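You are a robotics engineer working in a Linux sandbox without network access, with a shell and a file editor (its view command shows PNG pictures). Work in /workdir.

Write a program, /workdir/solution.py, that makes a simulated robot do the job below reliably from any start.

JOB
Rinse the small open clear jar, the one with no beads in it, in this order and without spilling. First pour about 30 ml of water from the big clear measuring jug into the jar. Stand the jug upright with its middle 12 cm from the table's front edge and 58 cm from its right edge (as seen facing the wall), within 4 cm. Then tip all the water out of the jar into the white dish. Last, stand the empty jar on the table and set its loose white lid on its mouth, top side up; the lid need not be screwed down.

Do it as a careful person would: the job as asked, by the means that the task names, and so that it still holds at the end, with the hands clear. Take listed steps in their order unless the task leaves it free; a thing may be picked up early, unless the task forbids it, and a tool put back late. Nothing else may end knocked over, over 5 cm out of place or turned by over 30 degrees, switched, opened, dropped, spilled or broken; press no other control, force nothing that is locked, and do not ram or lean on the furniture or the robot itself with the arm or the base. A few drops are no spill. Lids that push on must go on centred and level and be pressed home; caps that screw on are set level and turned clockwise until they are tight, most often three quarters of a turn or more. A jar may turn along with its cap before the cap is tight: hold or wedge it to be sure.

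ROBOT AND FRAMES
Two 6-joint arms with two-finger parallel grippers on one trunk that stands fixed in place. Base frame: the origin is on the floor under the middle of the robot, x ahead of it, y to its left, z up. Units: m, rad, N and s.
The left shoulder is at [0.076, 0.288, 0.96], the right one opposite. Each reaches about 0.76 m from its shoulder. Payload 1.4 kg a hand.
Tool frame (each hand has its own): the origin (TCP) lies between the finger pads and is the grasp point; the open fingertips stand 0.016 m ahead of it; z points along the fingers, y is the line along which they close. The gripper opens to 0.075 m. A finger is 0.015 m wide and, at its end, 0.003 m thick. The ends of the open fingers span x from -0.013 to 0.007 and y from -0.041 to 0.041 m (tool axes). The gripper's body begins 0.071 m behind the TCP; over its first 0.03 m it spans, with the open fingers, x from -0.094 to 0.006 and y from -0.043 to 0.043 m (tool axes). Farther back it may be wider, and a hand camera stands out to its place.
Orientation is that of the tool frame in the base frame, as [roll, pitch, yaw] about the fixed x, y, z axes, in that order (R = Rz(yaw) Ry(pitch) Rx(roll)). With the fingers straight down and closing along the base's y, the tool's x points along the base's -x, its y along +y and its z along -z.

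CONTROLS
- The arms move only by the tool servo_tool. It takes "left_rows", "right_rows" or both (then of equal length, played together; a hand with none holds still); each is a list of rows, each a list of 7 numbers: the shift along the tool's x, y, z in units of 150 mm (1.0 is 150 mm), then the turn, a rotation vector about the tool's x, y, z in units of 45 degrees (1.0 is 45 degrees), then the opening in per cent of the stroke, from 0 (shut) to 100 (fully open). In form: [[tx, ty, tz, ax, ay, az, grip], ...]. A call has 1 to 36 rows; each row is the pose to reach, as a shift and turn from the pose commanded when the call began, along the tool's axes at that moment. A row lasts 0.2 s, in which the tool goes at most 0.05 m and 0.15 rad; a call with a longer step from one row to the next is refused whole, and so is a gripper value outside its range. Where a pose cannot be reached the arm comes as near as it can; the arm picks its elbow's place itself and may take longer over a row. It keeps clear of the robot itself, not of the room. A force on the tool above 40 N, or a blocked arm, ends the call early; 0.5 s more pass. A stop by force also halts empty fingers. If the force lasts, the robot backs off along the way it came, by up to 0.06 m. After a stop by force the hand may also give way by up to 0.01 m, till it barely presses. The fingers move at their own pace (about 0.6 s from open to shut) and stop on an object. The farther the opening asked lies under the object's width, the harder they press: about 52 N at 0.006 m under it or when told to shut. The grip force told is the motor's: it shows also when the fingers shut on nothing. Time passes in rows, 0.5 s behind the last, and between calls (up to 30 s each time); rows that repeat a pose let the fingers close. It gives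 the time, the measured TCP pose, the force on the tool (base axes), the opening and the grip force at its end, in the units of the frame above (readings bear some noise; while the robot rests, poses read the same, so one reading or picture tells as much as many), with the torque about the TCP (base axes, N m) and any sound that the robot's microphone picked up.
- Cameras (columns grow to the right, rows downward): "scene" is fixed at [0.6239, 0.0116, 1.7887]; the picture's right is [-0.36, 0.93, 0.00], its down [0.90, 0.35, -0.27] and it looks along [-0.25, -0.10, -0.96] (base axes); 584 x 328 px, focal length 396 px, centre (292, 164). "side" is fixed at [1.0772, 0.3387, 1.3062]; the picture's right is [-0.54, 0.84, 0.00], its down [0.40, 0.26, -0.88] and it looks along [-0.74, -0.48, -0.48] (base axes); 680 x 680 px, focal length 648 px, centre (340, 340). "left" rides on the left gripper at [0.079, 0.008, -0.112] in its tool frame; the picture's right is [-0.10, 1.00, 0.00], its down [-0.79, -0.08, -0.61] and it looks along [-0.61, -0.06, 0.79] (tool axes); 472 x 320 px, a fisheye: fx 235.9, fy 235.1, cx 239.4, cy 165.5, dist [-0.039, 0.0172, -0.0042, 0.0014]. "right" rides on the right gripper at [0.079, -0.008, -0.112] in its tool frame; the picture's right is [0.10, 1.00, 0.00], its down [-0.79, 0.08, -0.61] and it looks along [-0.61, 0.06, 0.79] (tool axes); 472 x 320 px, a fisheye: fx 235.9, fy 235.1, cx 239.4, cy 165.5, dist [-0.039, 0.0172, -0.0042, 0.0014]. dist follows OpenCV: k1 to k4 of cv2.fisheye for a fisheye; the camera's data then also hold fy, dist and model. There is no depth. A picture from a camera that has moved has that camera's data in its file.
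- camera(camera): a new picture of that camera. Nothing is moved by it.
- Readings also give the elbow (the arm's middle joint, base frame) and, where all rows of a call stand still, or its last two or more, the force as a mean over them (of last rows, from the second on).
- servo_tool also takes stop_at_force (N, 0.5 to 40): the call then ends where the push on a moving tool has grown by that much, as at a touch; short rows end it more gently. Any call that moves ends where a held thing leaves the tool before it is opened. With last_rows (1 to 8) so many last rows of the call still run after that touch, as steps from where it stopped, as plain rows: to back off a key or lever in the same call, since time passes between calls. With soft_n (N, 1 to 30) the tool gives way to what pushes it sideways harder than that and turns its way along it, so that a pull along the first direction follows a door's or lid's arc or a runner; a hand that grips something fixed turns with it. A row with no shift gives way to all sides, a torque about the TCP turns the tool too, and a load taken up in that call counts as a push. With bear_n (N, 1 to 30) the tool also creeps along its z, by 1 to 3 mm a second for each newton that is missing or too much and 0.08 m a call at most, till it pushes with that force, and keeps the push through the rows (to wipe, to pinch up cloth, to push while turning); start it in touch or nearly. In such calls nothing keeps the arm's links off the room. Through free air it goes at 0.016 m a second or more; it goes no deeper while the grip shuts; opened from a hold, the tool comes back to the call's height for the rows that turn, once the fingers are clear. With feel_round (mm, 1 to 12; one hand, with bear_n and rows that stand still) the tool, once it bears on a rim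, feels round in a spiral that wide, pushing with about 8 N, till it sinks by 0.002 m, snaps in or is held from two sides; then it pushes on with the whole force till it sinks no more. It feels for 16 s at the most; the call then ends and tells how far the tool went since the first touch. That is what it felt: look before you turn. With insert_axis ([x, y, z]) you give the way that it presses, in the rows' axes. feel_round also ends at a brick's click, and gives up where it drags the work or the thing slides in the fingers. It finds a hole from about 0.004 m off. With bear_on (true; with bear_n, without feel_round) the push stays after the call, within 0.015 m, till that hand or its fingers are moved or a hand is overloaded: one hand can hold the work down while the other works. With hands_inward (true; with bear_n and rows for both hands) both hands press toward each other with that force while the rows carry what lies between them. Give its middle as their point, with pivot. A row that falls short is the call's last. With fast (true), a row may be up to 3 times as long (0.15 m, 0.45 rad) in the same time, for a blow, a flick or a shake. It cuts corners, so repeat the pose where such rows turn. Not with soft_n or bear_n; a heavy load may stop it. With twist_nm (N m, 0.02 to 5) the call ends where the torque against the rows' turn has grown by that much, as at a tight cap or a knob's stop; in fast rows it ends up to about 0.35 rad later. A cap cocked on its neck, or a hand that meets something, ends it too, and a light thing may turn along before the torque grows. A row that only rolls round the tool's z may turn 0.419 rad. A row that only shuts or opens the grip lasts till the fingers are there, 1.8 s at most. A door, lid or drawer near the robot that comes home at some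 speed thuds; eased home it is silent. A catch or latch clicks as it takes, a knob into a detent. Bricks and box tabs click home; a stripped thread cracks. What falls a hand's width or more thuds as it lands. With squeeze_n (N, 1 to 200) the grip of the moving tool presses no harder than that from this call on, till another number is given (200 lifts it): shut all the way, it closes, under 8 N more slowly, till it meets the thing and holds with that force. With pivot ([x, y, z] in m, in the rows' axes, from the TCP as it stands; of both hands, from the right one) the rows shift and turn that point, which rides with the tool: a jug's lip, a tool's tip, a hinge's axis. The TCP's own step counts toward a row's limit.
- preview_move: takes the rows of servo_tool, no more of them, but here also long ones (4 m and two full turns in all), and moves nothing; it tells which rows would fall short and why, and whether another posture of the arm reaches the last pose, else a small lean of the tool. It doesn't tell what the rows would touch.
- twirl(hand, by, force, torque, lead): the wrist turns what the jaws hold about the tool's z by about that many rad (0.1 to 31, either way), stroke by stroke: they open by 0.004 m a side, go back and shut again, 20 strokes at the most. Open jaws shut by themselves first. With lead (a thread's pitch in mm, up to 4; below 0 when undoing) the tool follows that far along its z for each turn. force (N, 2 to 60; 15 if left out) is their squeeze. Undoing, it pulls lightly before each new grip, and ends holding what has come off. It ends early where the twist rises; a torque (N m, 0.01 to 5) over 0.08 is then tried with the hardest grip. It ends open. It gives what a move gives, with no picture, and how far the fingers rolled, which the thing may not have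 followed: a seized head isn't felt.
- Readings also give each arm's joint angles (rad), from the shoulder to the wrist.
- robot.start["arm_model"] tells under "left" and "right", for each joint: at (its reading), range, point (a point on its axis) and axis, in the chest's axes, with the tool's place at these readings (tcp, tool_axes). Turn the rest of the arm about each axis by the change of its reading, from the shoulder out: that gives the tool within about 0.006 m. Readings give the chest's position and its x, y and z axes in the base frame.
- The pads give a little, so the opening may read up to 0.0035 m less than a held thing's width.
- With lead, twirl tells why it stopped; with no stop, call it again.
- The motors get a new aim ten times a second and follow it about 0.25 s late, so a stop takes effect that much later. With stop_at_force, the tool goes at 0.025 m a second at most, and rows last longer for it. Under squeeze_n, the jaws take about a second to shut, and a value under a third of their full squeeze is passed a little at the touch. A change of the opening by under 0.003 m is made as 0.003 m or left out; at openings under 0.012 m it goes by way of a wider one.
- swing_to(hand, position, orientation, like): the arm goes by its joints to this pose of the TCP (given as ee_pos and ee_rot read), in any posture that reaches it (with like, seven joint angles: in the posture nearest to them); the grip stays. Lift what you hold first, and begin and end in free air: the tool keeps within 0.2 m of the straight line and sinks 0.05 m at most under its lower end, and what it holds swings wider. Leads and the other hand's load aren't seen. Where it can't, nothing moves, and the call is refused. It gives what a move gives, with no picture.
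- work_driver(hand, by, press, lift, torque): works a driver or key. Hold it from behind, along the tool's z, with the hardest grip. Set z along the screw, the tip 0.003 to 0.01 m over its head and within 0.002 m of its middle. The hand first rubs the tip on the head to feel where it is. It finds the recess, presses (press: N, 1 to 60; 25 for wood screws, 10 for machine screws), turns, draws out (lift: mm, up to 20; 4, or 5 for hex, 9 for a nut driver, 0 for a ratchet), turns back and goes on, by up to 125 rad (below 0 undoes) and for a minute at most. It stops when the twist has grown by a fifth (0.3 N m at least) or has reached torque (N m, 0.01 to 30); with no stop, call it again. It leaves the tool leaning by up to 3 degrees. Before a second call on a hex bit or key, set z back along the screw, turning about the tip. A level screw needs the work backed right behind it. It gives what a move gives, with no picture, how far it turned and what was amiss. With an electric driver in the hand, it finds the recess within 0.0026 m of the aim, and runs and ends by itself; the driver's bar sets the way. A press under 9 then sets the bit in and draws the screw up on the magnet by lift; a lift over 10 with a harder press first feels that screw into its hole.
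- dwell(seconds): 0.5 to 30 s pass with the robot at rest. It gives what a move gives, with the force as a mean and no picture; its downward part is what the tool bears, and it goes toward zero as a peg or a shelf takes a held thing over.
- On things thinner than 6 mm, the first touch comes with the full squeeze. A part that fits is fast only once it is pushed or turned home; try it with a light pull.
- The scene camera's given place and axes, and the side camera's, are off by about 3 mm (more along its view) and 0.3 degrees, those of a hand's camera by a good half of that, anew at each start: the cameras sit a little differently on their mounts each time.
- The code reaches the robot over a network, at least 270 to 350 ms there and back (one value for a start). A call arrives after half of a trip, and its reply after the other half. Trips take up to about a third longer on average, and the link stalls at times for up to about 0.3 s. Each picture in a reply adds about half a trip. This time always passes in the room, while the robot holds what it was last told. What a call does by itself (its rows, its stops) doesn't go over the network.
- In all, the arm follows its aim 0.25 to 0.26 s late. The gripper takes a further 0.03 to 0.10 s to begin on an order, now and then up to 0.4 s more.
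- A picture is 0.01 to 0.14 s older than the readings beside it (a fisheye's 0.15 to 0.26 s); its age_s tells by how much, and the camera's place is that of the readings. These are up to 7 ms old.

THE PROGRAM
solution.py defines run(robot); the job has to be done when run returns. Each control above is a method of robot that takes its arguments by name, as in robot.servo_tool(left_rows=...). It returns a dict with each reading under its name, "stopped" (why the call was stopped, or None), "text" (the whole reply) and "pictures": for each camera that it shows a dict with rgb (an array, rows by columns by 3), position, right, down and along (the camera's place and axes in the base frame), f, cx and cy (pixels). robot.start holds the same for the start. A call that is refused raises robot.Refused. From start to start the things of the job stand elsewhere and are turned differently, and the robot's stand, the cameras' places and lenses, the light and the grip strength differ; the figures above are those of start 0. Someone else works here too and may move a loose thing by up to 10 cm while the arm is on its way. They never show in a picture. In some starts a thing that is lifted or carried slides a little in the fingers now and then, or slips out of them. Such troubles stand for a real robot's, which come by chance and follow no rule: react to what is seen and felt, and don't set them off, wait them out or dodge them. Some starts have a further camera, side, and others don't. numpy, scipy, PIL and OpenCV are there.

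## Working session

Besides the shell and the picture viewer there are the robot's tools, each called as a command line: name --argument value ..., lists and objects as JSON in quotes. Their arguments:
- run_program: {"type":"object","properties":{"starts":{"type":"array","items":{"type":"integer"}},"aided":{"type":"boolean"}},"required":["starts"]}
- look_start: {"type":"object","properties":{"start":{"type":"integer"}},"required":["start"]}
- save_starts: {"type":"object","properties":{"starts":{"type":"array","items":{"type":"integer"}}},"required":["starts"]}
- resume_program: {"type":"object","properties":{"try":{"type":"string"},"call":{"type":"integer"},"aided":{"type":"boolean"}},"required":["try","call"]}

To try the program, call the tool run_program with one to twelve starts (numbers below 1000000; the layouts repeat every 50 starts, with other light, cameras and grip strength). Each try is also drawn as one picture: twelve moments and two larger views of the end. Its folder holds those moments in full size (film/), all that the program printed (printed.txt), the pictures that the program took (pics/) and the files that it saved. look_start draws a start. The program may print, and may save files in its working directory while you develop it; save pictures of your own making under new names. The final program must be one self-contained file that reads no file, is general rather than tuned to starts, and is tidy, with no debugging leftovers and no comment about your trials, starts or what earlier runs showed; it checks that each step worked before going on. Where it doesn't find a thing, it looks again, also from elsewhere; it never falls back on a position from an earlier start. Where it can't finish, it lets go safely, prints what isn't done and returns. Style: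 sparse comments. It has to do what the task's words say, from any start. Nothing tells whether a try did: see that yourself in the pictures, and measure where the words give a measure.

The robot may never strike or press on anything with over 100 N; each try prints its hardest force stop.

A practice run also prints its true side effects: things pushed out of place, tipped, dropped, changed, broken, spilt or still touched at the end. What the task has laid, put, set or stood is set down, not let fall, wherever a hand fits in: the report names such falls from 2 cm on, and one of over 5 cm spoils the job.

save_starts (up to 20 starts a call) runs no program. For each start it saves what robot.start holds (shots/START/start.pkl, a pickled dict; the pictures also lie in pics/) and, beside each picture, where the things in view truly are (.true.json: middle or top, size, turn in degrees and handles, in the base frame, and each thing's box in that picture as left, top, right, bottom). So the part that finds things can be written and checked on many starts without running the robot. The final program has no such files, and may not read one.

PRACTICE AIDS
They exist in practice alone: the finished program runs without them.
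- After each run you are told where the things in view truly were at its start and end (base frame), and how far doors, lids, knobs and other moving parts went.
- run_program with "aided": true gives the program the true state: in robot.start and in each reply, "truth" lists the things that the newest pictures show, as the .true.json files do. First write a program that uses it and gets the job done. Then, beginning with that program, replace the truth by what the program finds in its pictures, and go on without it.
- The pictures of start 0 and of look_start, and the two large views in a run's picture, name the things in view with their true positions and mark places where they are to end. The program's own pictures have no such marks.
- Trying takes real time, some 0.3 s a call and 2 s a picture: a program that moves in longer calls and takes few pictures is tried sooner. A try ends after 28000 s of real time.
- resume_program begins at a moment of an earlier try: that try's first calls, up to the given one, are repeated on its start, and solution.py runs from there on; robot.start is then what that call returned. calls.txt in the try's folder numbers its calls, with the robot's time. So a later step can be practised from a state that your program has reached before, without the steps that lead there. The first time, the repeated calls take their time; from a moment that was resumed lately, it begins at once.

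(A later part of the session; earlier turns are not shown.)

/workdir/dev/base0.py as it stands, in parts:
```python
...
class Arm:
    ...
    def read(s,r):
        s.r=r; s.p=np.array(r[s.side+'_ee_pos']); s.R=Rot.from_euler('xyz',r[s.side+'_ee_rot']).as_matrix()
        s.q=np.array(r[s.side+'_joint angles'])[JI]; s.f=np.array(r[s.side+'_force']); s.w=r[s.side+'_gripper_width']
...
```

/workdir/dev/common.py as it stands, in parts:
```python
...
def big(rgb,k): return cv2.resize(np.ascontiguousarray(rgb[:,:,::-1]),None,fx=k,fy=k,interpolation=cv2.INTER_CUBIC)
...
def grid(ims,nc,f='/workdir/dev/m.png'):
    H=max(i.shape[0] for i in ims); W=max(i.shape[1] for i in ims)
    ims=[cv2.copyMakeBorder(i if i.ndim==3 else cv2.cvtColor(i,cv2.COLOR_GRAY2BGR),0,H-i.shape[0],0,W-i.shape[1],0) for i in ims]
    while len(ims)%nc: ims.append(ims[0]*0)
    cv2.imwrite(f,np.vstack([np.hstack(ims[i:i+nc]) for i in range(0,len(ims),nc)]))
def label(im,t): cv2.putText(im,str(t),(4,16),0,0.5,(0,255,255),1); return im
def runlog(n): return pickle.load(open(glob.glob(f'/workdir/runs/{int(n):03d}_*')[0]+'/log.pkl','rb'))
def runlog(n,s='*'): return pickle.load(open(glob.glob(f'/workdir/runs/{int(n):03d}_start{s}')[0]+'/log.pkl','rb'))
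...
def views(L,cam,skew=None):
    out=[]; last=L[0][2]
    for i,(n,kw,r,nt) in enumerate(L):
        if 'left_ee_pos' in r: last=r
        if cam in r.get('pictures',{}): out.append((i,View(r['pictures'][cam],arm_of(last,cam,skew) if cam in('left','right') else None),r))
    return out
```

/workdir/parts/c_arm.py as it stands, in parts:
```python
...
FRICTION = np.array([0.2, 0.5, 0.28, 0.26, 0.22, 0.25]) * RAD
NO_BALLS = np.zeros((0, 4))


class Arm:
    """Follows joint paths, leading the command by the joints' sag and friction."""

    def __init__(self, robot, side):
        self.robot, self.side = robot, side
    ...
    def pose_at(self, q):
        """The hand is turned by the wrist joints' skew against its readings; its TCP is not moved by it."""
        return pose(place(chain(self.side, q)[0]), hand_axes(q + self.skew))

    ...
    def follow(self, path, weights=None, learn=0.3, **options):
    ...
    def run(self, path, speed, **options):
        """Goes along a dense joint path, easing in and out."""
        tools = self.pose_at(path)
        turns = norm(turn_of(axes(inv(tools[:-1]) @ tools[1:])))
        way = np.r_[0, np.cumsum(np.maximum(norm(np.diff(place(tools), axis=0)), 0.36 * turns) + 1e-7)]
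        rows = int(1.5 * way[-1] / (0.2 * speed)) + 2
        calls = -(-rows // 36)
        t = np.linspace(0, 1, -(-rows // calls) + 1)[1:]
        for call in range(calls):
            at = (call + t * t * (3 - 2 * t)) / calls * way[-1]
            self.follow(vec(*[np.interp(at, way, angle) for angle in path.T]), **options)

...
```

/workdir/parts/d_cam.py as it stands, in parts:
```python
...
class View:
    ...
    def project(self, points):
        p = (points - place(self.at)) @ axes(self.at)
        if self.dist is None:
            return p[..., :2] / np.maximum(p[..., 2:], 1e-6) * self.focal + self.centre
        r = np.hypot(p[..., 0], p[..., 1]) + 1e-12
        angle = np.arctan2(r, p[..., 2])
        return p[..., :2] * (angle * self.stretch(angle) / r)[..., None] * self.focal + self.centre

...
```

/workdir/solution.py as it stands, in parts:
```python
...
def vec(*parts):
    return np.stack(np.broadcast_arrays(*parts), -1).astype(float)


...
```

```bash
cd /workdir; cat dev/dbg.py dev/p6.py dev/p7.py dev/fake.py dev/common.py
```

```text
import pickle as _pk, time as _tm
LOG=[]
class Spy:
    def __init__(s,r): s._r=r; s.start=r.start; s.last=r.start; LOG.append(('start',{},r.start,{}))
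    def __getattr__(s,n):
        f=getattr(s._r,n)
        def g(**kw):
            r=f(**kw); s.last=r; LOG.append((n,kw,r,{}))
            if 'out of reach' in r.get('text','') or r.get('stopped'): print('!!',len(LOG)-1,r.get('stopped'),[l for l in r['text'].split('\n') if 'reach' in l or 'clear' in l])
            return r
        return g
def note(**kw): LOG[-1][3].update(kw)
def truth(r,name):
    c=[t for t in r.get('truth',[]) if t['name']==name]
    if name=='sorting dish':
        tb=[t for t in LOG[0][2]['truth'] if t['name']=='work table'][0]['top'][:2]
        c=[t for t in c if min(np.linalg.norm(np.array(t['centre'][:2])-tb-o) for o in ([-.07,.33],[.01,.42]))>0.01]
    return c[0] if c else None
def true_jug(r):
    """pose from centre, handle, yaw, tilt"""
    from scipy.optimize import least_squares
    t=truth(r,'water jug')
    if t is None: return None
    c=np.array(t['centre']); h=np.array(t['handles'][0]); return t,c,h
def state(A,tag=''):
    e=inv(A.target)@A.tool
    note(tag=tag,side=A.side,cmd=A.command.copy(),goal=A.goal.copy(),q=A.q.copy(),drag=A.drag.copy(),sag=A.weight*A.sag(A.q),skew=A.skew.copy(),bias=A.bias.copy())
    print(len(LOG)-1,tag,A.side[0],'t%.1f'%LOG[-1][2].get('clock',0),'dp',np.round((A.tool[:3,3]-A.target[:3,3])*1e3,1),'dq',np.round((A.q-A.goal)/RAD,2),'bias',np.round(A.bias/RAD,1),'m%.2f'%margin(A.command),'w',A.width)
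def dump(): _pk.dump(LOG,open('log.pkl','wb'))
np.set_printoptions(precision=4,suppress=True,linewidth=200)
def jug_true(r):
    t=truth(r,'water jug'); c=np.array(t['centre']); h=np.array(t['handles'][0]); v=c-h
    yaw=np.arctan2(v[1],v[0]); pitch=np.arctan2(-v[2],np.hypot(v[0],v[1]))-np.arctan2(0.0075,0.0805)
    if t['tilt']>45: yaw=t['yaw']*RAD+np.pi
    if t['tilt']==0: pitch=0
    rot=about(UP,yaw)@about(Y,pitch)
    return pose(c-rot@[-0.0145,0,0.0725],rot),pitch/RAD,t['tilt']
def jugshow(R):
    J,p,tl=jug_true(R.robot.last); H=inv(R.tool)@J; G=inv(H)
    print('     jug tilt %.1f/%d'%(p,tl),'lip',np.round(apply(J,[0.0715,0,0.145]),4),'G',np.round(1e3*G[:3,3],1),'lean %.1f'%(np.arctan2(G[0,2],-G[2,2])/RAD))
    return H
def run(robot):
    try: main(Spy(robot))
    finally: dump()
LIP=np.array([0.0715,0,0.145])
class Table:
    def __init__(s): s.things={}
    def bare(s,p): return s.front+0.29-p[...,0]
def parked(side):
    s=1 if side=='left' else -1
    return pose([0.2,0.5*s,1.0],aim(s*0.9,0.2))
def jar_true(r,name='spare bead jar',h=0.029):
    return pose(np.array(truth(r,name)['centre'])-UP*h)
def main(robot):
    L,R=Arm(robot,'left'),Arm(robot,'right'); T=Table(); P=Planner((L,R),T)
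    tb=truth(robot.start,'work table')['top']; T.front=tb[0]-0.4; T.right=tb[1]-0.75
    def see(cam,arm=None):
        r=robot.camera(camera=cam); return View(r['pictures'][cam],arm)
    def survey():
        r=robot.camera(camera='scene')
        T.things=dict(jug=jug_true(r)[0],jar=jar_true(r),lid=jar_true(r,'jar lid',0.006),dish=jar_true(r,'sorting dish',0.0115))
    survey()
    for A,s in((L,1),(R,-1)):
        A.opening=0.0
        if A.target[2,3]<0.95: A.move(pose([*place(A.target)[:2],0.96],aim(0,0.35)))
        Vs=[]
        for tool in(pose([0.45,0.28*s,0.99],aim(s*45*RAD,25*RAD)),pose([0.33,0.3*s,0.99],aim(-s*20*RAD,10*RAD)),parked(A.side)):
            P.go(A,tool); Vs.append(see(A.side,A))
        A.skew=wrist_skew(Vs); print('skew',A.skew[3:]/RAD,wrist_skew(Vs[:2])[3:]/RAD)
    survey()
    J,jar=T.things['jug'],T.things['jar']
    G=pose([-0.077,0,0.098],aim(0,72*RAD))
    R.opening=0.06; P.go(R,J@G@pose([0,0,-0.045]),skip=('handle',)); see('right',R)
    R.move(J@G,0.05); state(R,'in'); R.grip(0); H=jugshow(R); see('right',R)
    R.weight_at=apply(H,[0,0,0.045]); R.load=load_balls('jug',H); del T.things['jug']
    R.bear(6.3); state(R,'bear'); R.rise(0.025,0.04,learn=0); R.weigh(); state(R,'lift'); print(R.weight); H=jugshow(R); see('right',R)
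    az=bearing(place(jar)-BASES['right'])
    def at(tilt,lip):
        rot=about(UP,az)@about(Y,tilt*RAD); return pose(lip-rot@LIP,rot)@inv(H)
    spot=place(jar)+UP*0.070-0.004*heading(az)
    P.go(R,at(35,spot+UP*0.055-0.035*heading(az)),0.09,level=True); state(R,'35'); H=jugshow(R); see('right',R)
    a=az-85*RAD; rot=aim(a+14*RAD,38*RAD); view=pose(place(jar)-0.17*heading(a)+UP*0.115-rot@CAMERA_AT,rot)
    print('view ease',P.ease(L,view),place(view))
    a=az-80*RAD; rot=aim(a+22*RAD,38*RAD); view=pose(place(jar)-0.18*heading(a)+UP*0.125-rot@CAMERA_AT,rot)
    P.go(L,view); see('left',L)
    piv=lambda: apply(H,LIP)
    R.move(at(57,spot+UP*0.004),0.04,piv()); state(R,'57'); jugshow(R); see('left',L)
    for k in range(2):
        lip=apply(jug_true(robot.last)[0],LIP); e=spot+UP*0.004-lip; print('e',e*1e3)
        R.move(shifted(R.target,e),0.02,learn=0); state(R,'align'); H=jugshow(R); see('left',L)
    see('right',R); see('side'); see('scene')
    start=R.target; lip=apply(start,apply(H,LIP)); pin=chain('right',R.goal)[2][3]
    def tipped(a): 
        rot=about(pin,a*RAD); return pose(lip-UP*min(0.004,a*0.001)+rot@(place(start)-lip),rot@axes(start))
    for a in [1.5,3]+list(np.arange(3.4,7.1,0.4)):
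        R.follow([R.solve(tipped(a))],learn=0); state(R,'%.1f'%a); jugshow(R); see('left',L); see('left',L)
    R.run(R.line(R.target,shifted(tipped(0),UP*0.003),piv()),0.05,learn=0); see('left',L); robot.dwell(seconds=2); see('left',L); see('side')
    R.move(at(35,spot+UP*0.055-0.035*heading(az)),0.05,piv()); see('left',L)
    yaws=np.arange(-60,120,10)*RAD; ends=standing(T.front+0.12,T.right+0.58,yaws)@inv(H)
    e=P.ease(R,ends); print(np.round(e,2)); end=ends[np.argmax(e-0.1*np.abs(wrap(yaws-az)))]
    P.go(L,shifted(L.target,[0,0.08,0.08]))
    P.go(R,shifted(end,UP*0.02),0.09,level=True); jugshow(R); see('right',R); R.move(end,0.03,learn=0); state(R,'down'); jugshow(R); R.bear(0); state(R,'unload'); jugshow(R)
    R.load=NO_BALLS; R.grip(0.06); jugshow(R); R.move(R.target@pose([0,0,-0.045]),0.06); survey(); P.go(R,parked('right')); survey()
class Table:
    def __init__(s): s.things={}
    def bare(s,p): return s.front+0.29-p[...,0]
def parked(side):
    s=1 if side=='left' else -1
    return pose([0.2,0.5*s,1.0],aim(s*0.9,0.2))
def jar_true(r,name='spare bead jar',h=0.029):
    c=[t for t in r['truth'] if t['name']==name and t['centre'][0]<0.6]
    return pose(np.array(c[0]['centre'])-UP*h) if c else None
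def show(A,name):
    t=[t for t in A.robot.last['truth'] if t['name']==name]
    if t: print('    ',name,t[0]['centre'],t[0]['tilt'],'in tool',np.round(1e3*apply(inv(A.tool),t[0]['centre']),1),'F',A.robot.last.get('left_force'))
JAR_LIP=np.array([0.0195,0,0.058])
def dump_poses(dish,held,az,spin,tilt,extra):
    rot=about(UP,az)@about(Y,tilt)
    height=np.maximum(0.036+0.03/np.tan(np.minimum(tilt,90*RAD)),0.036+extra*eased((tilt-70*RAD)/(55*RAD)))
    return pose(place(dish)+height[...,None]*UP-rot@JAR_LIP,rot@about(UP,spin))@inv(held)
def main(robot):
    L,R=Arm(robot,'left'),Arm(robot,'right'); T=Table(); P=Planner((L,R),T)
    L.skew[3:]=np.array([-3.4146,-0.5438,-2.5605])*RAD; R.skew[3:]=np.array([-1.3398,0.8733,-2.942])*RAD
    T.front=0.35
    def see(cam,arm=None):
        r=robot.camera(camera=cam); return View(r['pictures'][cam],arm)
    def survey():
        r=robot.camera(camera='scene')
        new=dict(jug=jug_true(r)[0],jar=jar_true(r),lid=jar_true(r,'jar lid',0.006),dish=jar_true(r,'sorting dish',0.0115))
        T.things.update({k:v for k,v in new.items() if v is not None})
    survey(); jar,dish=T.things['jar'],T.things['dish']
    yaw,lean=combinations(np.arange(-120,61,10)*RAD,np.array([45])*RAD)
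    G=pose(place(jar)+UP*0.03,aim(yaw,lean)); e=P.ease(L,G,('jar',),0.075); print(np.round(e,2))
    g=G[np.argmax(e-0.1*np.abs(yaw-bearing(place(jar)-BASES['left'])))]
    L.opening=0.075; P.go(L,g@pose([0,0,-0.07])); see('left',L); L.move(g@pose([0,0,-0.035]),0.06); see('left',L); L.move(g,0.05); state(L,'at jar'); see('left',L)
    L.grip(0,squeeze_n=20); show(L,'spare bead jar'); see('left',L)
    held=inv(L.tool)@pose(place(jar),about(UP,bearing(g[:3,2]))); L.load=load_balls('jar',held); del T.things['jar']
    L.rise(0.02,0.04); show(L,'spare bead jar'); see('left',L)
    az,spin,extra=combinations(np.arange(-180,180,15)*RAD,np.arange(-120,121,15)*RAD,(0,0.015,0.03,0.05,0.07))
    tilts=np.array([50,65,80,95,110,120,130])*RAD
    tools=dump_poses(dish,held,az[:,None],spin[:,None],tilts[None]+0*az[:,None],extra[:,None])
    e=P.ease(L,tools,('dish',)).min(1); sc=e-5*extra-0.05*np.abs(spin)
    for k in np.argsort(-sc)[:6]: print(az[k]/RAD,spin[k]/RAD,extra[k],e[k])
    k=np.argmax(sc); print(np.round(L.solve(tools[k])/RAD))
    D=lambda t: dump_poses(dish,held,az[k],spin[k],np.asarray(t)*RAD,extra[k])
    P.go(L,D(45.),0.1,level=True); state(L,'45'); show(L,'spare bead jar'); see('left',L); see('side'); see('scene')
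    a=45
    for b in (65,80,95,110,120,130):
        L.run(L.solve(D(np.linspace(a,b,8))),0.06); a=b; state(L,str(b)); show(L,'spare bead jar'); see('side'); see('left',L)
    robot.dwell(seconds=2); see('side'); see('left',L)
    L.run(L.solve(D(np.linspace(130,45,20))),0.15); show(L,'spare bead jar')
    P.go(L,shifted(g,UP*0.02),0.15,level=True); see('left',L); L.move(shifted(g,-UP*0.003),0.03,learn=0); state(L,'down'); show(L,'spare bead jar')
    L.load=NO_BALLS; L.grip(0.075); show(L,'spare bead jar'); L.move(g@pose([0,0,-0.07]),0.06); see('left',L); survey()
    lid,jar=T.things['lid'],T.things['jar']
    rot=aim(-28*RAD,20*RAD); g=pose(place(lid)+UP*0.002-rot@[0.003,0,0.016]+UP*0.001,rot); print(P.ease(L,g,('lid',)))
    L.opening=0.07; P.go(L,shifted(g,UP*0.05)); see('left',L); L.move(shifted(g,UP*0.02),0.05); see('left',L); L.move(g,0.03); state(L,'at lid'); show(L,'jar lid'); see('left',L); see('side')
    L.grip(0,squeeze_n=15); state(L,'grip'); show(L,'jar lid'); see('left',L)
    L.rise(0.02,0.04); show(L,'jar lid'); see('left',L); del T.things['lid']
    on=shifted(g,place(jar)-place(lid)+UP*0.058)
    P.go(L,shifted(on,UP*0.025),0.1,level=True); see('left',L); see('side')
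    for h in (0.012,0.006,0.002,-0.002,-0.006,-0.01):
        if h>0:
            c=[t for t in robot.last['truth'] if t['name']=='jar lid']
            if c: e=place(jar)-np.array(c[0]['centre']); e[2]=0; on=shifted(on,e)
        L.move(shifted(on,UP*h),0.03,learn=0); state(L,'h%.3f'%h); show(L,'jar lid'); see('left',L)
    see('side'); L.grip(0.07); show(L,'jar lid'); L.rise(0.04,0.05); see('left',L); P.go(L,parked('left')); see('side'); see('scene'); show(L,'jar lid'); show(L,'spare bead jar')
# dry run against a perfect robot, to catch coding errors
exec(open('dev/common.py').read())
class Robot:
    def __init__(s,n):
        s.start=runlog(*n)[0][2]; s.T={k:tool_of(s.start,k) for k in('left','right')}; s.w={'left':0.075,'right':0.075}
    def rep(s):
        r=dict(s.start); r['text']=''; r['stopped']=None
        for k in s.T: r[k+'_ee_pos']=place(s.T[k]); r[k+'_ee_rot']=Rotation.from_matrix(axes(s.T[k])).as_euler('xyz'); r[k+'_gripper_width']=s.w[k]
        return r
    def servo_tool(s,**kw):
        for k in s.T:
            rows=kw.get(k+'_rows')
            if rows:
                a=np.array(rows); assert len(a)<=36; P=pose(a[:,:3]*0.15,turn(a[:,3:6]*np.pi/4)); D=inv(np.concatenate([np.eye(4)[None],P[:-1]]))@P
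                assert norm(place(D)).max()<0.05 and norm(turn_of(axes(D))).max()<0.15,(norm(place(D)).max(),norm(turn_of(axes(D))).max())
                s.T[k]=s.T[k]@P[-1]; s.w[k]=a[-1,6]*0.00075
        return s.rep()
    def camera(s,**kw): return s.rep()
    def dwell(s,**kw): return s.rep()
G={}; exec(compile(open('solution.py').read(),'solution.py','exec'),G); G['dump']=lambda:0; G['run'](Robot(sys.argv[1:]))
import pickle,json,glob,os,sys
for f in sorted(glob.glob('/workdir/parts/*.py')): exec(compile(open(f).read(),f,'exec'))
np.set_printoptions(legacy='1.25')
np.set_printoptions(precision=4,suppress=True,linewidth=180)
STARTS=sorted(int(x) for x in os.listdir('/workdir/shots') if os.path.exists(f'/workdir/shots/{x}/start.pkl'))
def load(s):
    d=pickle.load(open(f'/workdir/shots/{s}/start.pkl','rb')); T={}
    for f in glob.glob(f'/workdir/shots/{s}/pics/*.true.json'):
        for t in json.load(open(f))['things']:
            if t['name']=='sorting dish': T.setdefault('dishes',[]).append(t)
            else: T[t['name']]=t
    tb=np.array(T['work table']['top'][:2])
    T['sorting dish']=[t for t in T['dishes'] if min(np.linalg.norm(np.array(t['centre'][:2])-tb-o) for o in ([-.07,.33],[.01,.42]))>0.01][0]
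    return d,T
def big(rgb,k): return cv2.resize(np.ascontiguousarray(rgb[:,:,::-1]),None,fx=k,fy=k,interpolation=cv2.INTER_CUBIC)
def dots(im,uv,k,col=(0,0,255),r=1,off=(0,0)):
    for u,v in np.asarray(uv).reshape(-1,2):
        if abs(u)<5000 and abs(v)<5000: cv2.circle(im,(int(round(((u-off[0]+0.5)*k-0.5)*8)),int(round(((v-off[1]+0.5)*k-0.5)*8))),int(r*8),col,-1,cv2.LINE_AA,3)
def grid(ims,nc,f='/workdir/dev/m.png'):
    H=max(i.shape[0] for i in ims); W=max(i.shape[1] for i in ims)
    ims=[cv2.copyMakeBorder(i if i.ndim==3 else cv2.cvtColor(i,cv2.COLOR_GRAY2BGR),0,H-i.shape[0],0,W-i.shape[1],0) for i in ims]
    while len(ims)%nc: ims.append(ims[0]*0)
    cv2.imwrite(f,np.vstack([np.hstack(ims[i:i+nc]) for i in range(0,len(ims),nc)]))
def label(im,t): cv2.putText(im,str(t),(4,16),0,0.5,(0,255,255),1); return im
def runlog(n): return pickle.load(open(glob.glob(f'/workdir/runs/{int(n):03d}_*')[0]+'/log.pkl','rb'))
def runlog(n,s='*'): return pickle.load(open(glob.glob(f'/workdir/runs/{int(n):03d}_start{s}')[0]+'/log.pkl','rb'))
def tool_of(r,side): return pose(r[side+'_ee_pos'],Rotation.from_euler('xyz',r[side+'_ee_rot']).as_matrix())
def tr(r,name,L=None):
    c=[t for t in r.get('truth',[]) if t['name']==name]
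    if name=='sorting dish':
        tb=[t for t in (L[0][2] if L else r)['truth'] if t['name']=='work table'][0]['top'][:2]
        c=[t for t in c if min(np.linalg.norm(np.array(t['centre'][:2])-tb-o) for o in ([-.07,.33],[.01,.42]))>0.01]
    return c[0] if c else None
def moves(L,side):
    C=tool_of(L[0][2],side); q=joints(side,C); out=[]
    for i,(n,kw,r,nt) in enumerate(L):
        if n!='servo_tool': continue
        rows=kw.get(side+'_rows'); qn=joints(side,tool_of(r,side))
        if rows:
            path=[joints(side,C@pose(np.array(w[:3])*0.15,turn(np.array(w[3:6])*np.pi/4))) for w in rows]
            w=rows[-1]; C=C@pose(np.array(w[:3])*0.15,turn(np.array(w[3:6])*np.pi/4))
            out.append((i,np.array(path),q,qn))
        q=qn
    return out

def ring(radius,z,n=36): a=np.arange(n)*2*np.pi/n; return vec(radius*np.cos(a),radius*np.sin(a),z)
class Fake:
    def __init__(s,st): s.start=st
def arm_of(r,side,skew=None):
    A=Arm(Fake(r),side)
    if skew is not None: A.skew=skew
    return A
def views(L,cam,skew=None):
    out=[]; last=L[0][2]
    for i,(n,kw,r,nt) in enumerate(L):
        if 'left_ee_pos' in r: last=r
        if cam in r.get('pictures',{}): out.append((i,View(r['pictures'][cam],arm_of(last,cam,skew) if cam in('left','right') else None),r))
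    return out
```

```bash
cd /workdir; python3 - <<'E'
s=open('parts/c_arm.py').read()
s=s.replace('''        """Goes along a dense joint path, easing in and out."""
        tools = self.pose_at(path)
''','''        """Goes along a joint path from the present goal, easing in and out."""
        path = resampled(np.concatenate([[self.goal], path]), np.arange(len(path) + 1), np.linspace(0, len(path), 300))
        tools = self.pose_at(path)
''')
s=s.replace("self.follow(vec(*[np.interp(at, way, angle) for angle in path.T]), **options)","self.follow(resampled(path, way, at), **options)")
s=s.replace('''NO_BALLS = np.zeros((0, 4))

''','''NO_BALLS = np.zeros((0, 4))


def resampled(path, marks, at):
    return vec(*[np.interp(at, marks, angle) for angle in path.T])

''')
open('parts/c_arm.py','w').write(s)
E
cat parts/*.py dev/dbg.py dev/p7.py > solution.py; python3 dev/fake.py 10 2>&1 | tail -40
```

```text
     spare bead jar [0.417, 0.054, 0.789] 0 in tool [-4.1  1.3 -1.9] F [-0.5, 1.0, 0.6]
0.8313358017046132
51 at lid l t0.0 dp [-0.3  1.  -1.8] dq [ 0.15  0.22  0.08 -0.15 -0.12 -0.1 ] bias [-0.1 -0.3 -0.2  0.2  0.1  0.2] m1.11 w 0.07
     jar lid [0.45, 0.15, 0.766] 0 in tool [ 0.7 -0.7 11.8] F [-0.5, 1.0, 0.6]
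54 grip l t0.0 dp [-0.3  1.  -1.8] dq [ 0.15  0.22  0.08 -0.15 -0.12 -0.1 ] bias [-0.1 -0.3 -0.2  0.2  0.1  0.2] m1.11 w 0.0
     jar lid [0.45, 0.15, 0.766] 0 in tool [ 0.7 -0.7 11.8] F [-0.5, 1.0, 0.6]
     jar lid [0.45, 0.15, 0.766] 0 in tool [15.6 -1.1 37.8] F [-0.5, 1.0, 0.6]
61 h0.012 l t0.0 dp [-0.8 -1.1 -0.4] dq [-0.23  0.29 -0.42  0.36  0.27  0.31] bias [-0.  -0.2 -0.1  0.1  0.   0.1] m0.72 w 0.0
     jar lid [0.45, 0.15, 0.766] 0 in tool [ 55.1 201.6  68.7] F [-0.5, 1.0, 0.6]
63 h0.006 l t0.0 dp [-1.4 -0.7 -0.6] dq [-0.23  0.29 -0.42  0.36  0.27  0.31] bias [-0.  -0.2 -0.1  0.1  0.   0.1] m0.27 w 0.0
     jar lid [0.45, 0.15, 0.766] 0 in tool [ 67.3 301.8  58.2] F [-0.5, 1.0, 0.6]
65 h0.002 l t0.0 dp [ -59.4  126.6 -124.9] dq [-0.23  0.29 37.69  0.14  0.27  0.31] bias [-0.  -0.2 -0.1  0.1  0.   0.1] m0.00 w 0.0
     jar lid [0.45, 0.15, 0.766] 0 in tool [-73.5 294.1  36.3] F [-0.5, 1.0, 0.6]
Traceback (most recent call last):
  File "/workdir/dev/fake.py", line 20, in <module>
    G={}; exec(compile(open('solution.py').read(),'solution.py','exec'),G); G['dump']=lambda:0; G['run'](Robot(sys.argv[1:]))
                                                                                                ~~~~~~~~^^^^^^^^^^^^^^^^^^^^^
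  File "solution.py", line 527, in run
    try: main(Spy(robot))
         ~~~~^^^^^^^^^^^^
  File "solution.py", line 590, in main
    L.move(shifted(on,UP*h),0.03,learn=0); state(L,'h%.3f'%h); show(L,'jar lid'); see('left',L)
    ~~~~~~^^^^^^^^^^^^^^^^^^^^^^^^^^^^^^^
  File "solution.py", line 273, in move
    self.run(self.line(self.target, tool, pivot), speed, **options)
    ~~~~~~~~^^^^^^^^^^^^^^^^^^^^^^^^^^^^^^^^^^^^^^^^^^^^^^^^^^^^^^^
  File "solution.py", line 267, in run
    self.follow(resampled(path, way, at), **options)
    ~~~~~~~~~~~^^^^^^^^^^^^^^^^^^^^^^^^^^^^^^^^^^^^^
  File "solution.py", line 253, in follow
    self.send(commands, **options)
    ~~~~~~~~~^^^^^^^^^^^^^^^^^^^^^
  File "solution.py", line 236, in send
    reply = self.robot.servo_tool(**{self.side + "_rows": rows.tolist()}, **options)
  File "solution.py", line 492, in g
    r=f(**kw); s.last=r; LOG.append((n,kw,r,{}))
  File "/workdir/dev/fake.py", line 15, in servo_tool
    assert norm(place(D)).max()<0.05 and norm(turn_of(axes(D))).max()<0.15,(norm(place(D)).max(),norm(turn_of(axes(D))).max())
           ^^^^^^^^^^^^^^^^^^^^^^^^^^^^^^^^^^^^^^^^^^^^^^^^^^^^^^^^^^^^^^^
AssertionError: (0.0927900719928081, 0.31936127252141794)
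```

resume_program --try "012_start44" --call 89 --aided true

```text
start 44: the program ran to its end; ended at 262 s after 79 calls; force stops 0; side effects: none; picture: runs/013_start44/film.png
truly, at the start (base frame, m): water jug middle [0.537, -0.217, 0.832], turned -173.0 degrees; spare bead jar middle [0.417, 0.054, 0.789], turned 11.0 degrees; work table top [0.75, 0.05, 0.76], turned -90.0 degrees; sorting dish middle [0.491, 0.265, 0.772], turned 85.0 degrees; jar lid middle [0.45, 0.15, 0.766], turned -90.0 degrees; brass bangle middle [0.72, -0.37, 0.762], turned -90.0 degrees; sponge middle [0.68, -0.48, 0.776]; round-nose pliers handle middle [0.632, -0.055, 0.766], turned to -0.0 degrees (shut 0.0, open 15.0); steel bangle middle [0.75, -0.285, 0.762], turned -90.0 degrees; round-nose pliers middle [0.657, -0.051, 0.766], turned -90.0 degrees
truly, at the end (base frame, m): water jug middle [0.454, -0.134, 0.832], turned -140.0 degrees; spare bead jar middle [0.419, 0.048, 0.789], turned 8.0 degrees; work table top [0.75, 0.05, 0.76], turned -90.0 degrees; sorting dish middle [0.491, 0.265, 0.772], turned 85.0 degrees; jar lid middle [0.419, 0.048, 0.818], turned -89.0 degrees
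truly, parts that move: round-nose pliers handle turns from 0 (shut) to 15 (open) degrees: -0 at the start, -0 to -0 on the way, -0 at the end
0.487, 0.251, 0.865] 129 in tool [13.  11.8  5.4] F [-3.3, -4.2, 5.9]
     spare bead jar [0.498, 0.224, 0.812] 44 in tool [11.3  3.   5.7] F [-4.8, 0.7, -0.2]
42 down l t215.7 dp [ 5.2 -3.   6.8] dq [ 0.19 -0.58  0.05 -1.27 -0.31 -0.05] bias [ 0.1  0.9 -0.3 -0.3 -0.1  0.3] m0.86 w 0.0429
     spare bead jar [0.417, 0.049, 0.789] 0 in tool [ 5.9 -4.3  0.8] F [-1.0, 1.1, 3.2]
     spare bead jar [0.417, 0.048, 0.789] 0 in tool [ 5.5 -4.2  1.4] F [-1.4, 1.2, 3.2]
0.8313361343997346
51 at lid l t228.7 dp [-0.4  0.1  1.6] dq [ 0.12 -0.23 -0.04  0.32 -0.31  0.05] bias [ 0.1  1.  -0.4  0.  -0.2  0.1] m1.11 w 0.0689
     jar lid [0.45, 0.15, 0.766] 0 in tool [ 2.2  0.2 14.8] F [-0.4, -1.0, 1.5]
54 grip l t232.2 dp [-1.1 -0.2  0.1] dq [ 0.05 -0.14  0.21 -0.02 -0.32  0.01] bias [ 0.1  1.  -0.4  0.  -0.2  0.1] m1.11 w 0.044
     jar lid [0.448, 0.147, 0.766] 0 in tool [ 1.6 -2.8 13.5] F [-1.0, 0.0, 1.2]
     jar lid [0.447, 0.147, 0.782] 1 in tool [ 1.5 -3.6 14.4] F [0.6, -0.4, -2.2]
61 h0.012 l t241.2 dp [-0.5 -2.2  0.2] dq [-0.18  0.1  -0.22  0.04 -0.18  0.32] bias [ 0.1  0.9 -0.5  0.1  0.1  0.1] m0.84 w 0.044
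     jar lid [0.416, 0.044, 0.835] 0 in tool [ 2.  -6.2 14.5] F [-1.7, 0.5, 0.8]
63 h0.006 l t243.0 dp [-0.4 -1.1  1.3] dq [-0.1   0.   -0.34  0.39 -0.08  0.24] bias [ 0.1  0.9 -0.5  0.1  0.1  0.1] m0.86 w 0.044
     jar lid [0.417, 0.049, 0.83] 0 in tool [ 2.  -6.4 14.6] F [0.1, 0.2, 0.0]
65 h0.002 l t244.8 dp [-1.2 -1.8  0.8] dq [-0.23 -0.01 -0.19  0.25 -0.1   0.15] bias [ 0.1  0.9 -0.5  0.1  0.1  0.1] m0.88 w 0.044
     jar lid [0.417, 0.049, 0.826] 0 in tool [ 1.9 -4.5 14.1] F [-3.8, 3.0, 1.4]
67 h-0.002 l t246.7 dp [-1.3 -2.4  0.8] dq [-0.31  0.04 -0.28  0.29 -0.08  0.22] bias [ 0.1  0.9 -0.5  0.1  0.1  0.1] m0.89 w 0.044
     jar lid [0.417, 0.049, 0.822] 0 in tool [ 2.1 -3.9 14. ] F [-1.7, 0.6, 2.0]
69 h-0.006 l t248.5 dp [-1.1 -2.2  1.4] dq [-0.27 -0.05 -0.27  0.32 -0.08  0.19] bias [ 0.1  0.9 -0.5  0.1  0.1  0.1] m0.90 w 0.044
     jar lid [0.417, 0.049, 0.819] 0 in tool [ 2.1 -4.2 13.6] F [-1.3, 1.8, 2.4]
71 h-0.010 l t250.3 dp [ 0.2 -3.   5.2] dq [-0.24 -0.42 -0.54  0.55 -0.12  0.25] bias [ 0.1  0.9 -0.5  0.1  0.1  0.1] m0.92 w 0.044
     jar lid [0.419, 0.048, 0.818] 0 in tool [ 1.8 -4.  14.6] F [-1.2, 1.1, 3.7]
     jar lid [0.419, 0.048, 0.818] 0 in tool [ 0.3 -4.5 12.4] F [-0.5, 0.0, 2.2]
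     jar lid [0.419, 0.048, 0.818] 0 in tool [ 249.9 -454.8  138.3] F None
     spare bead jar [0.419, 0.048, 0.789] 0 in tool [ 255.4 -454.6  166.7] F None
```

```bash
cd /workdir; head -50 runs/013_start44/printed.txt; ls runs/013_start44/pics | tr '\n' ' '
```

```text
[1.   1.   1.   1.   1.   1.   1.   1.   1.   1.   1.   1.   1.   1.   1.   1.   1.   1.   0.24]
6 at jar l t141.6 dp [0.7 0.2 3. ] dq [ 0.1  -0.48 -0.13  0.52 -0.04  0.07] bias [ 0.1  0.6 -0.2 -0.3 -0.1 -0. ] m0.87 w 0.075
     spare bead jar [0.415, 0.05, 0.789] 0 in tool [ 5.7 -5.4  1.8] F [1.0, -2.4, 0.0]
     spare bead jar [0.41, 0.054, 0.801] 1 in tool [ 6.4 -2.8  1.9] F [-0.6, 1.3, -1.6]
105.0 0.0 0.015 0.3348263451135317
105.0 0.0 0.03 0.33860527020076603
105.0 0.0 0.05 0.3386052702007616
105.0 0.0 0.07 0.3386052702007616
-105.0 14.999999999999998 0.03 0.056064897910816994
-105.0 14.999999999999998 0.05 0.15231877538639438
[[ -1.  43.  83.  56.  -4. 109.]
 [  4.  43.  90.  47. -18. 104.]
 [  9.  45.  94.  41. -33. 100.]
 [ 13.  49.  95.  38. -49.  95.]
 [ 16.  54.  94.  38. -64.  90.]
 [ 17.  59.  91.  41. -74.  85.]
 [ 17.  67.  83.  57. -83.  68.]]
13 45 l t163.9 dp [0.6 1.2 1.8] dq [ 0.2  -0.28  0.08 -0.05 -0.11  0.04] bias [ 0.1  0.7 -0.4 -0.2 -0.1 -0. ] m0.12 w 0.0431
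     spare bead jar [0.498, 0.225, 0.818] 44 in tool [13.1  3.6  5.2] F [0.2, -0.1, 0.5]
17 65 l t169.7 dp [-0.4  1.1 -2.3] dq [ 0.13  0.04  0.49 -0.69  0.09 -0.12] bias [ 0.1  0.7 -0.6  0.  -0.1  0. ] m0.25 w 0.0431
     spare bead jar [0.496, 0.225, 0.813] 64 in tool [12.   4.5  4.4] F [-3.8, -1.1, 0.6]
20 80 l t174.0 dp [1.3 0.7 0. ] dq [-0.01  0.04 -0.22 -0.14  0.28 -0.35] bias [ 0.1  0.6 -0.5  0.1 -0.2  0.1] m0.32 w 0.0429
     spare bead jar [0.496, 0.226, 0.817] 79 in tool [12.6  5.7  4.8] F [3.5, 0.0, 0.3]
23 95 l t178.2 dp [-0.2 -0.8  0.1] dq [-0.16 -0.25  0.22 -0.24  0.33  0.01] bias [ 0.1  0.7 -0.6  0.2 -0.3  0.1] m0.40 w 0.0429
     spare bead jar [0.492, 0.229, 0.828] 94 in tool [13.   6.9  5.1] F [-1.8, -0.9, 1.0]
26 110 l t182.5 dp [ 0.2  0.2 -0.6] dq [ 0.01  0.44 -0.8   1.15  0.1  -0.75] bias [ 0.1  0.6 -0.3 -0.2 -0.3  0.3] m0.42 w 0.0429
     spare bead jar [0.488, 0.236, 0.841] 109 in tool [13.   9.7  5.8] F [-1.2, -1.2, 0.8]
29 120 l t186.0 dp [-0.5 -0.3  0. ] dq [-0.03 -0.03 -0.12  0.48  0.25 -0.37] bias [ 0.1  0.6 -0.3 -0.3 -0.4  0.4] m0.24 w 0.0429
     spare bead jar [0.485, 0.241, 0.848] 119 in tool [12.9 10.5  6. ] F [-2.6, -2.6, 1.4]
32 130 l t189.4 dp [ 5.   3.  13.8] dq [ 0.17 -1.26 -1.3   1.98 -0.28 -1.62] bias [ 0.1  1.   0.1 -0.9 -0.3  0.9] m0.07 w 0.0429
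     spare bead jar [0.487, 0.251, 0.865] 129 in tool [13.  11.8  5.4] F [-3.3, -4.2, 5.9]
     spare bead jar [0.498, 0.224, 0.812] 44 in tool [11.3  3.   5.7] F [-4.8, 0.7, -0.2]
42 down l t215.7 dp [ 5.2 -3.   6.8] dq [ 0.19 -0.58  0.05 -1.27 -0.31 -0.05] bias [ 0.1  0.9 -0.3 -0.3 -0.1  0.3] m0.86 w 0.0429
     spare bead jar [0.417, 0.049, 0.789] 0 in tool [ 5.9 -4.3  0.8] F [-1.0, 1.1, 3.2]
     spare bead jar [0.417, 0.048, 0.789] 0 in tool [ 5.5 -4.2  1.4] F [-1.4, 1.2, 3.2]
0.8313361343997346
51 at lid l t228.7 dp [-0.4  0.1  1.6] dq [ 0.12 -0.23 -0.04  0.32 -0.31  0.05] bias [ 0.1  1.  -0.4  0.  -0.2  0.1] m1.11 w 0.0689
     jar lid [0.45, 0.15, 0.766] 0 in tool [ 2.2  0.2 14.8] F [-0.4, -1.0, 1.5]
54 grip l t232.2 dp [-1.1 -0.2  0.1] dq [ 0.05 -0.14  0.21 -0.02 -0.32  0.01] bias [ 0.1  1.  -0.4  0.  -0.2  0.1] m1.11 w 0.044
     jar lid [0.448, 0.147, 0.766] 0 in tool [ 1.6 -2.8 13.5] F [-1.0, 0.0, 1.2]
     jar lid [0.447, 0.147, 0.782] 1 in tool [ 1.5 -3.6 14.4] F [0.6, -0.4, -2.2]
61 h0.012 l t241.2 dp [-0.5 -2.2  0.2] dq [-0.18  0.1  -0.22  0.04 -0.18  0.32] bias [ 0.1  0.9 -0.5  0.1  0.1  0.1] m0.84 w 0.044
     jar lid [0.416, 0.044, 0.835] 0 in tool [ 2.  -6.2 14.5] F [-1.7, 0.5, 0.8]
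63 h0.006 l t243.0 dp [-0.4 -1.1  1.3] dq [-0.1   0.   -0.34  0.39 -0.08  0.24] bias [ 0.1  0.9 -0.5  0.1  0.1  0.1] m0.86 w 0.044
     jar lid [0.417, 0.049, 0.83] 0 in tool [ 2.  -6.4 14.6] F [0.1, 0.2, 0.0]
65 h0.002 l t244.8 dp [-1.2 -1.8  0.8] dq [-0.23 -0.01 -0.19  0.25 -0.1   0.15] bias [ 0.1  0.9 -0.5  0.1  0.1  0.1] m0.88 w 0.044
     jar lid [0.417, 0.049, 0.826] 0 in tool [ 1.9 -4.5 14.1] F [-3.8, 3.0, 1.4]
67 h-0.002 l t246.7 dp [-1.3 -2.4  0.8] dq [-0.31  0.04 -0.28  0.29 -0.08  0.22] bias [ 0.1  0.9 -0.5  0.1  0.1  0.1] m0.89 w 0.044
     jar lid [0.417, 0.049, 0.822] 0 in tool [ 2.1 -3.9 14. ] F [-1.7, 0.6, 2.0]
69 h-0.006 l t248.5 dp [-1.1 -2.2  1.4] dq [-0.27 -0.05 -0.27  0.32 -0.08  0.19] bias [ 0.1  0.9 -0.5  0.1  0.1  0.1] m0.90 w 0.044
110_scene.json 110_scene.png 111_scene.json 111_scene.png 113_left.json 113_left.png 115_left.json 115_left.png 118_left.json 118_left.png 120_left.json 120_left.png 122_left.json 122_left.png 126_left.json 126_left.png 128_side.json 128_side.png 129_scene.json 129_scene.png 131_side.json 131_side.png 132_left.json 132_left.png 135_side.json 135_side.png 136_left.json 136_left.png 138_side.json 138_side.png 139_left.json 139_left.png 141_side.json 141_side.png 142_left.json 142_left.png 145_side.json 145_side.png 146_left.json 146_left.png 148_side.json 148_side.png 149_left.json 149_left.png 152_side.json 152_side.png 153_left.json 153_left.png 158_left.json 158_left.png 163_left.json 163_left.png 164_scene.json 164_scene.png 166_left.json 166_left.png 168_left.json 168_left.png 170_left.json 170_left.png 171_side.json 171_side.png 173_left.json 173_left.png 176_left.json 176_left.png 178_left.json 178_left.png 179_side.json 179_side.png 181_left.json 181_left.png 183_left.json 183_left.png 186_left.json 186_left.png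 188_left.json 188_left.png 190_left.json 190_left.png 192_left.json 192_left.png 193_side.json 193_side.png 196_left.json 196_left.png 199_side.json 199_side.png 200_scene.json 200_scene.png 
```

View /workdir/runs/013_start44/film.png

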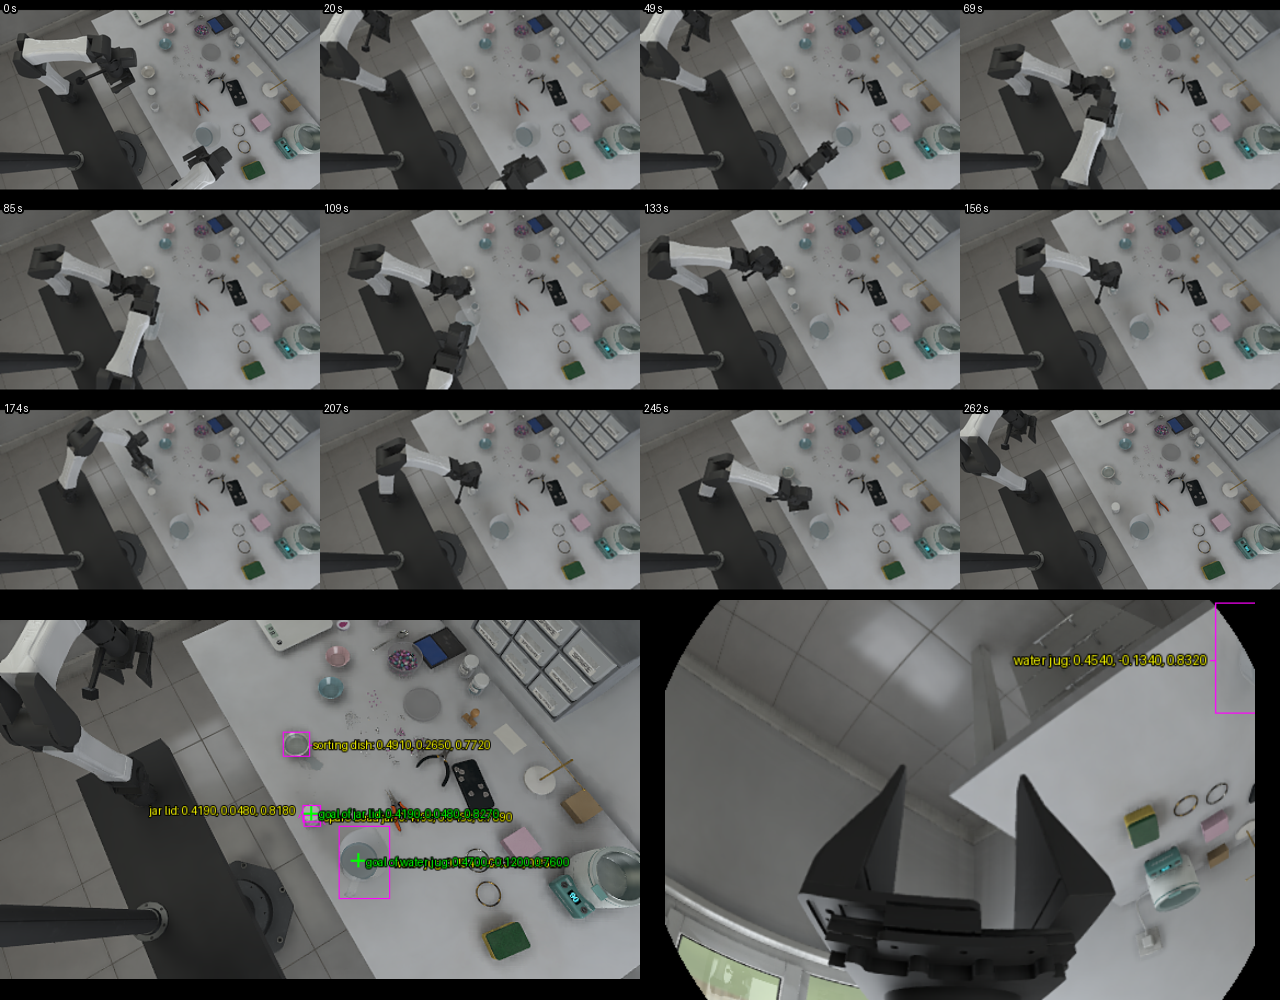

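```bash
cd /workdir; cat > dev/t.py <<'E'
exec(open('dev/common.py').read())
L=runlog(13); V=views(L,'side'); ims=[]
for i,v,r in V[:12]:
    if i==0: continue
    u=v.project(np.array([0.49,0.255,0.79])).astype(int)
    x0,y0=max(u[0]-80,0),max(u[1]-80,0)
    ims.append(label(big(v.rgb[y0:y0+140,x0:x0+160],2.4),i))
v=V[-1][1]; u=v.project(np.array([0.49,0.255,0.79])).astype(int); x0,y0=max(u[0]-80,0),max(u[1]-80,0); ims.append(label(big(v.rgb[y0:y0+140,x0:x0+160],2.4),'end'))
grid(ims,4)
E
python3 dev/t.py
```

```text
(no output)
```

View /workdir/dev/m.png

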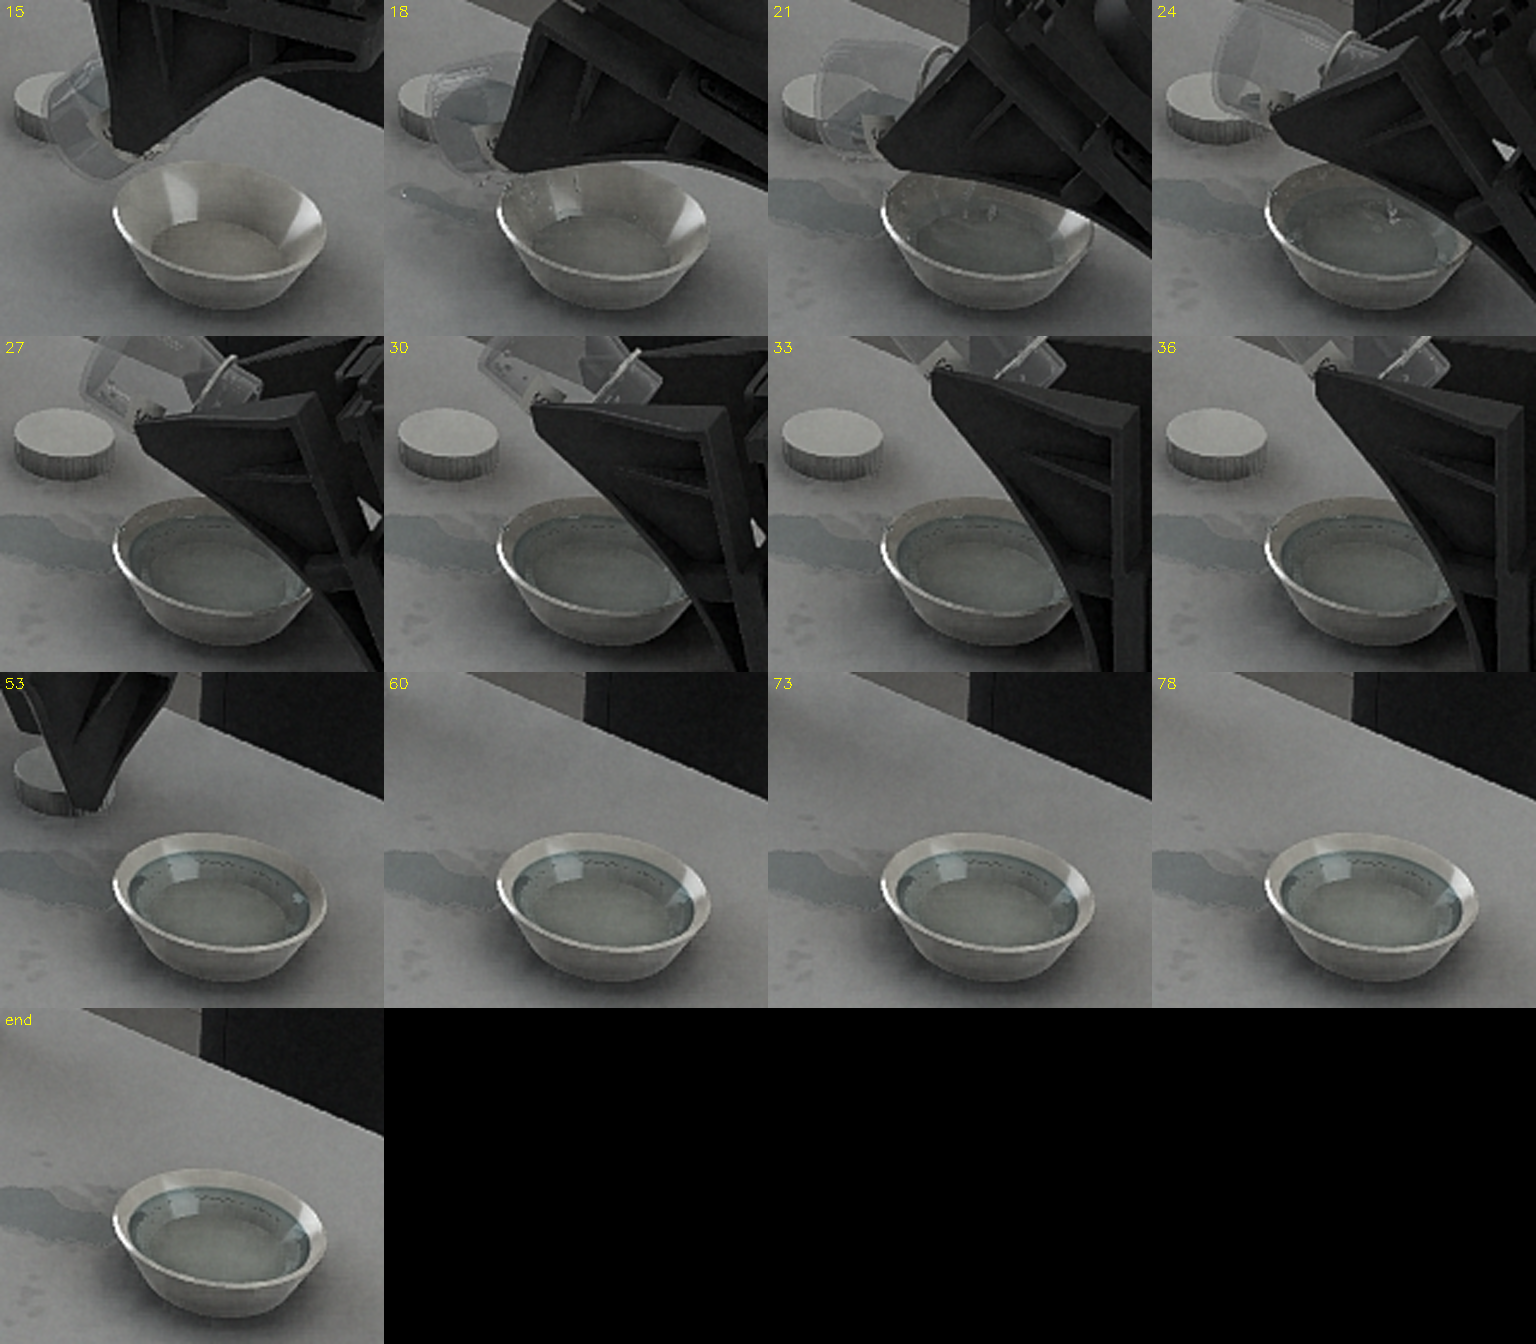

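```bash
cd /workdir; cat > dev/t.py <<'E'
exec(open('dev/common.py').read())
L=runlog(13); V=views(L,'left'); ims=[]
for i,v,r in V:
    if i in (3,5,7,9,11,14,19,22,25,28,31,41,45,48,50,52,55,57,59,62,64,66,68,70,72,76): ims.append(label(big(v.rgb[20:260,70:400],1),i))
print([i for i,v,r in V])
grid(ims,5)
E
python3 dev/t.py
```

```text
[3, 5, 7, 9, 11, 14, 19, 22, 25, 28, 31, 34, 37, 41, 45, 48, 50, 52, 55, 57, 59, 62, 64, 66, 68, 70, 72, 76]
```

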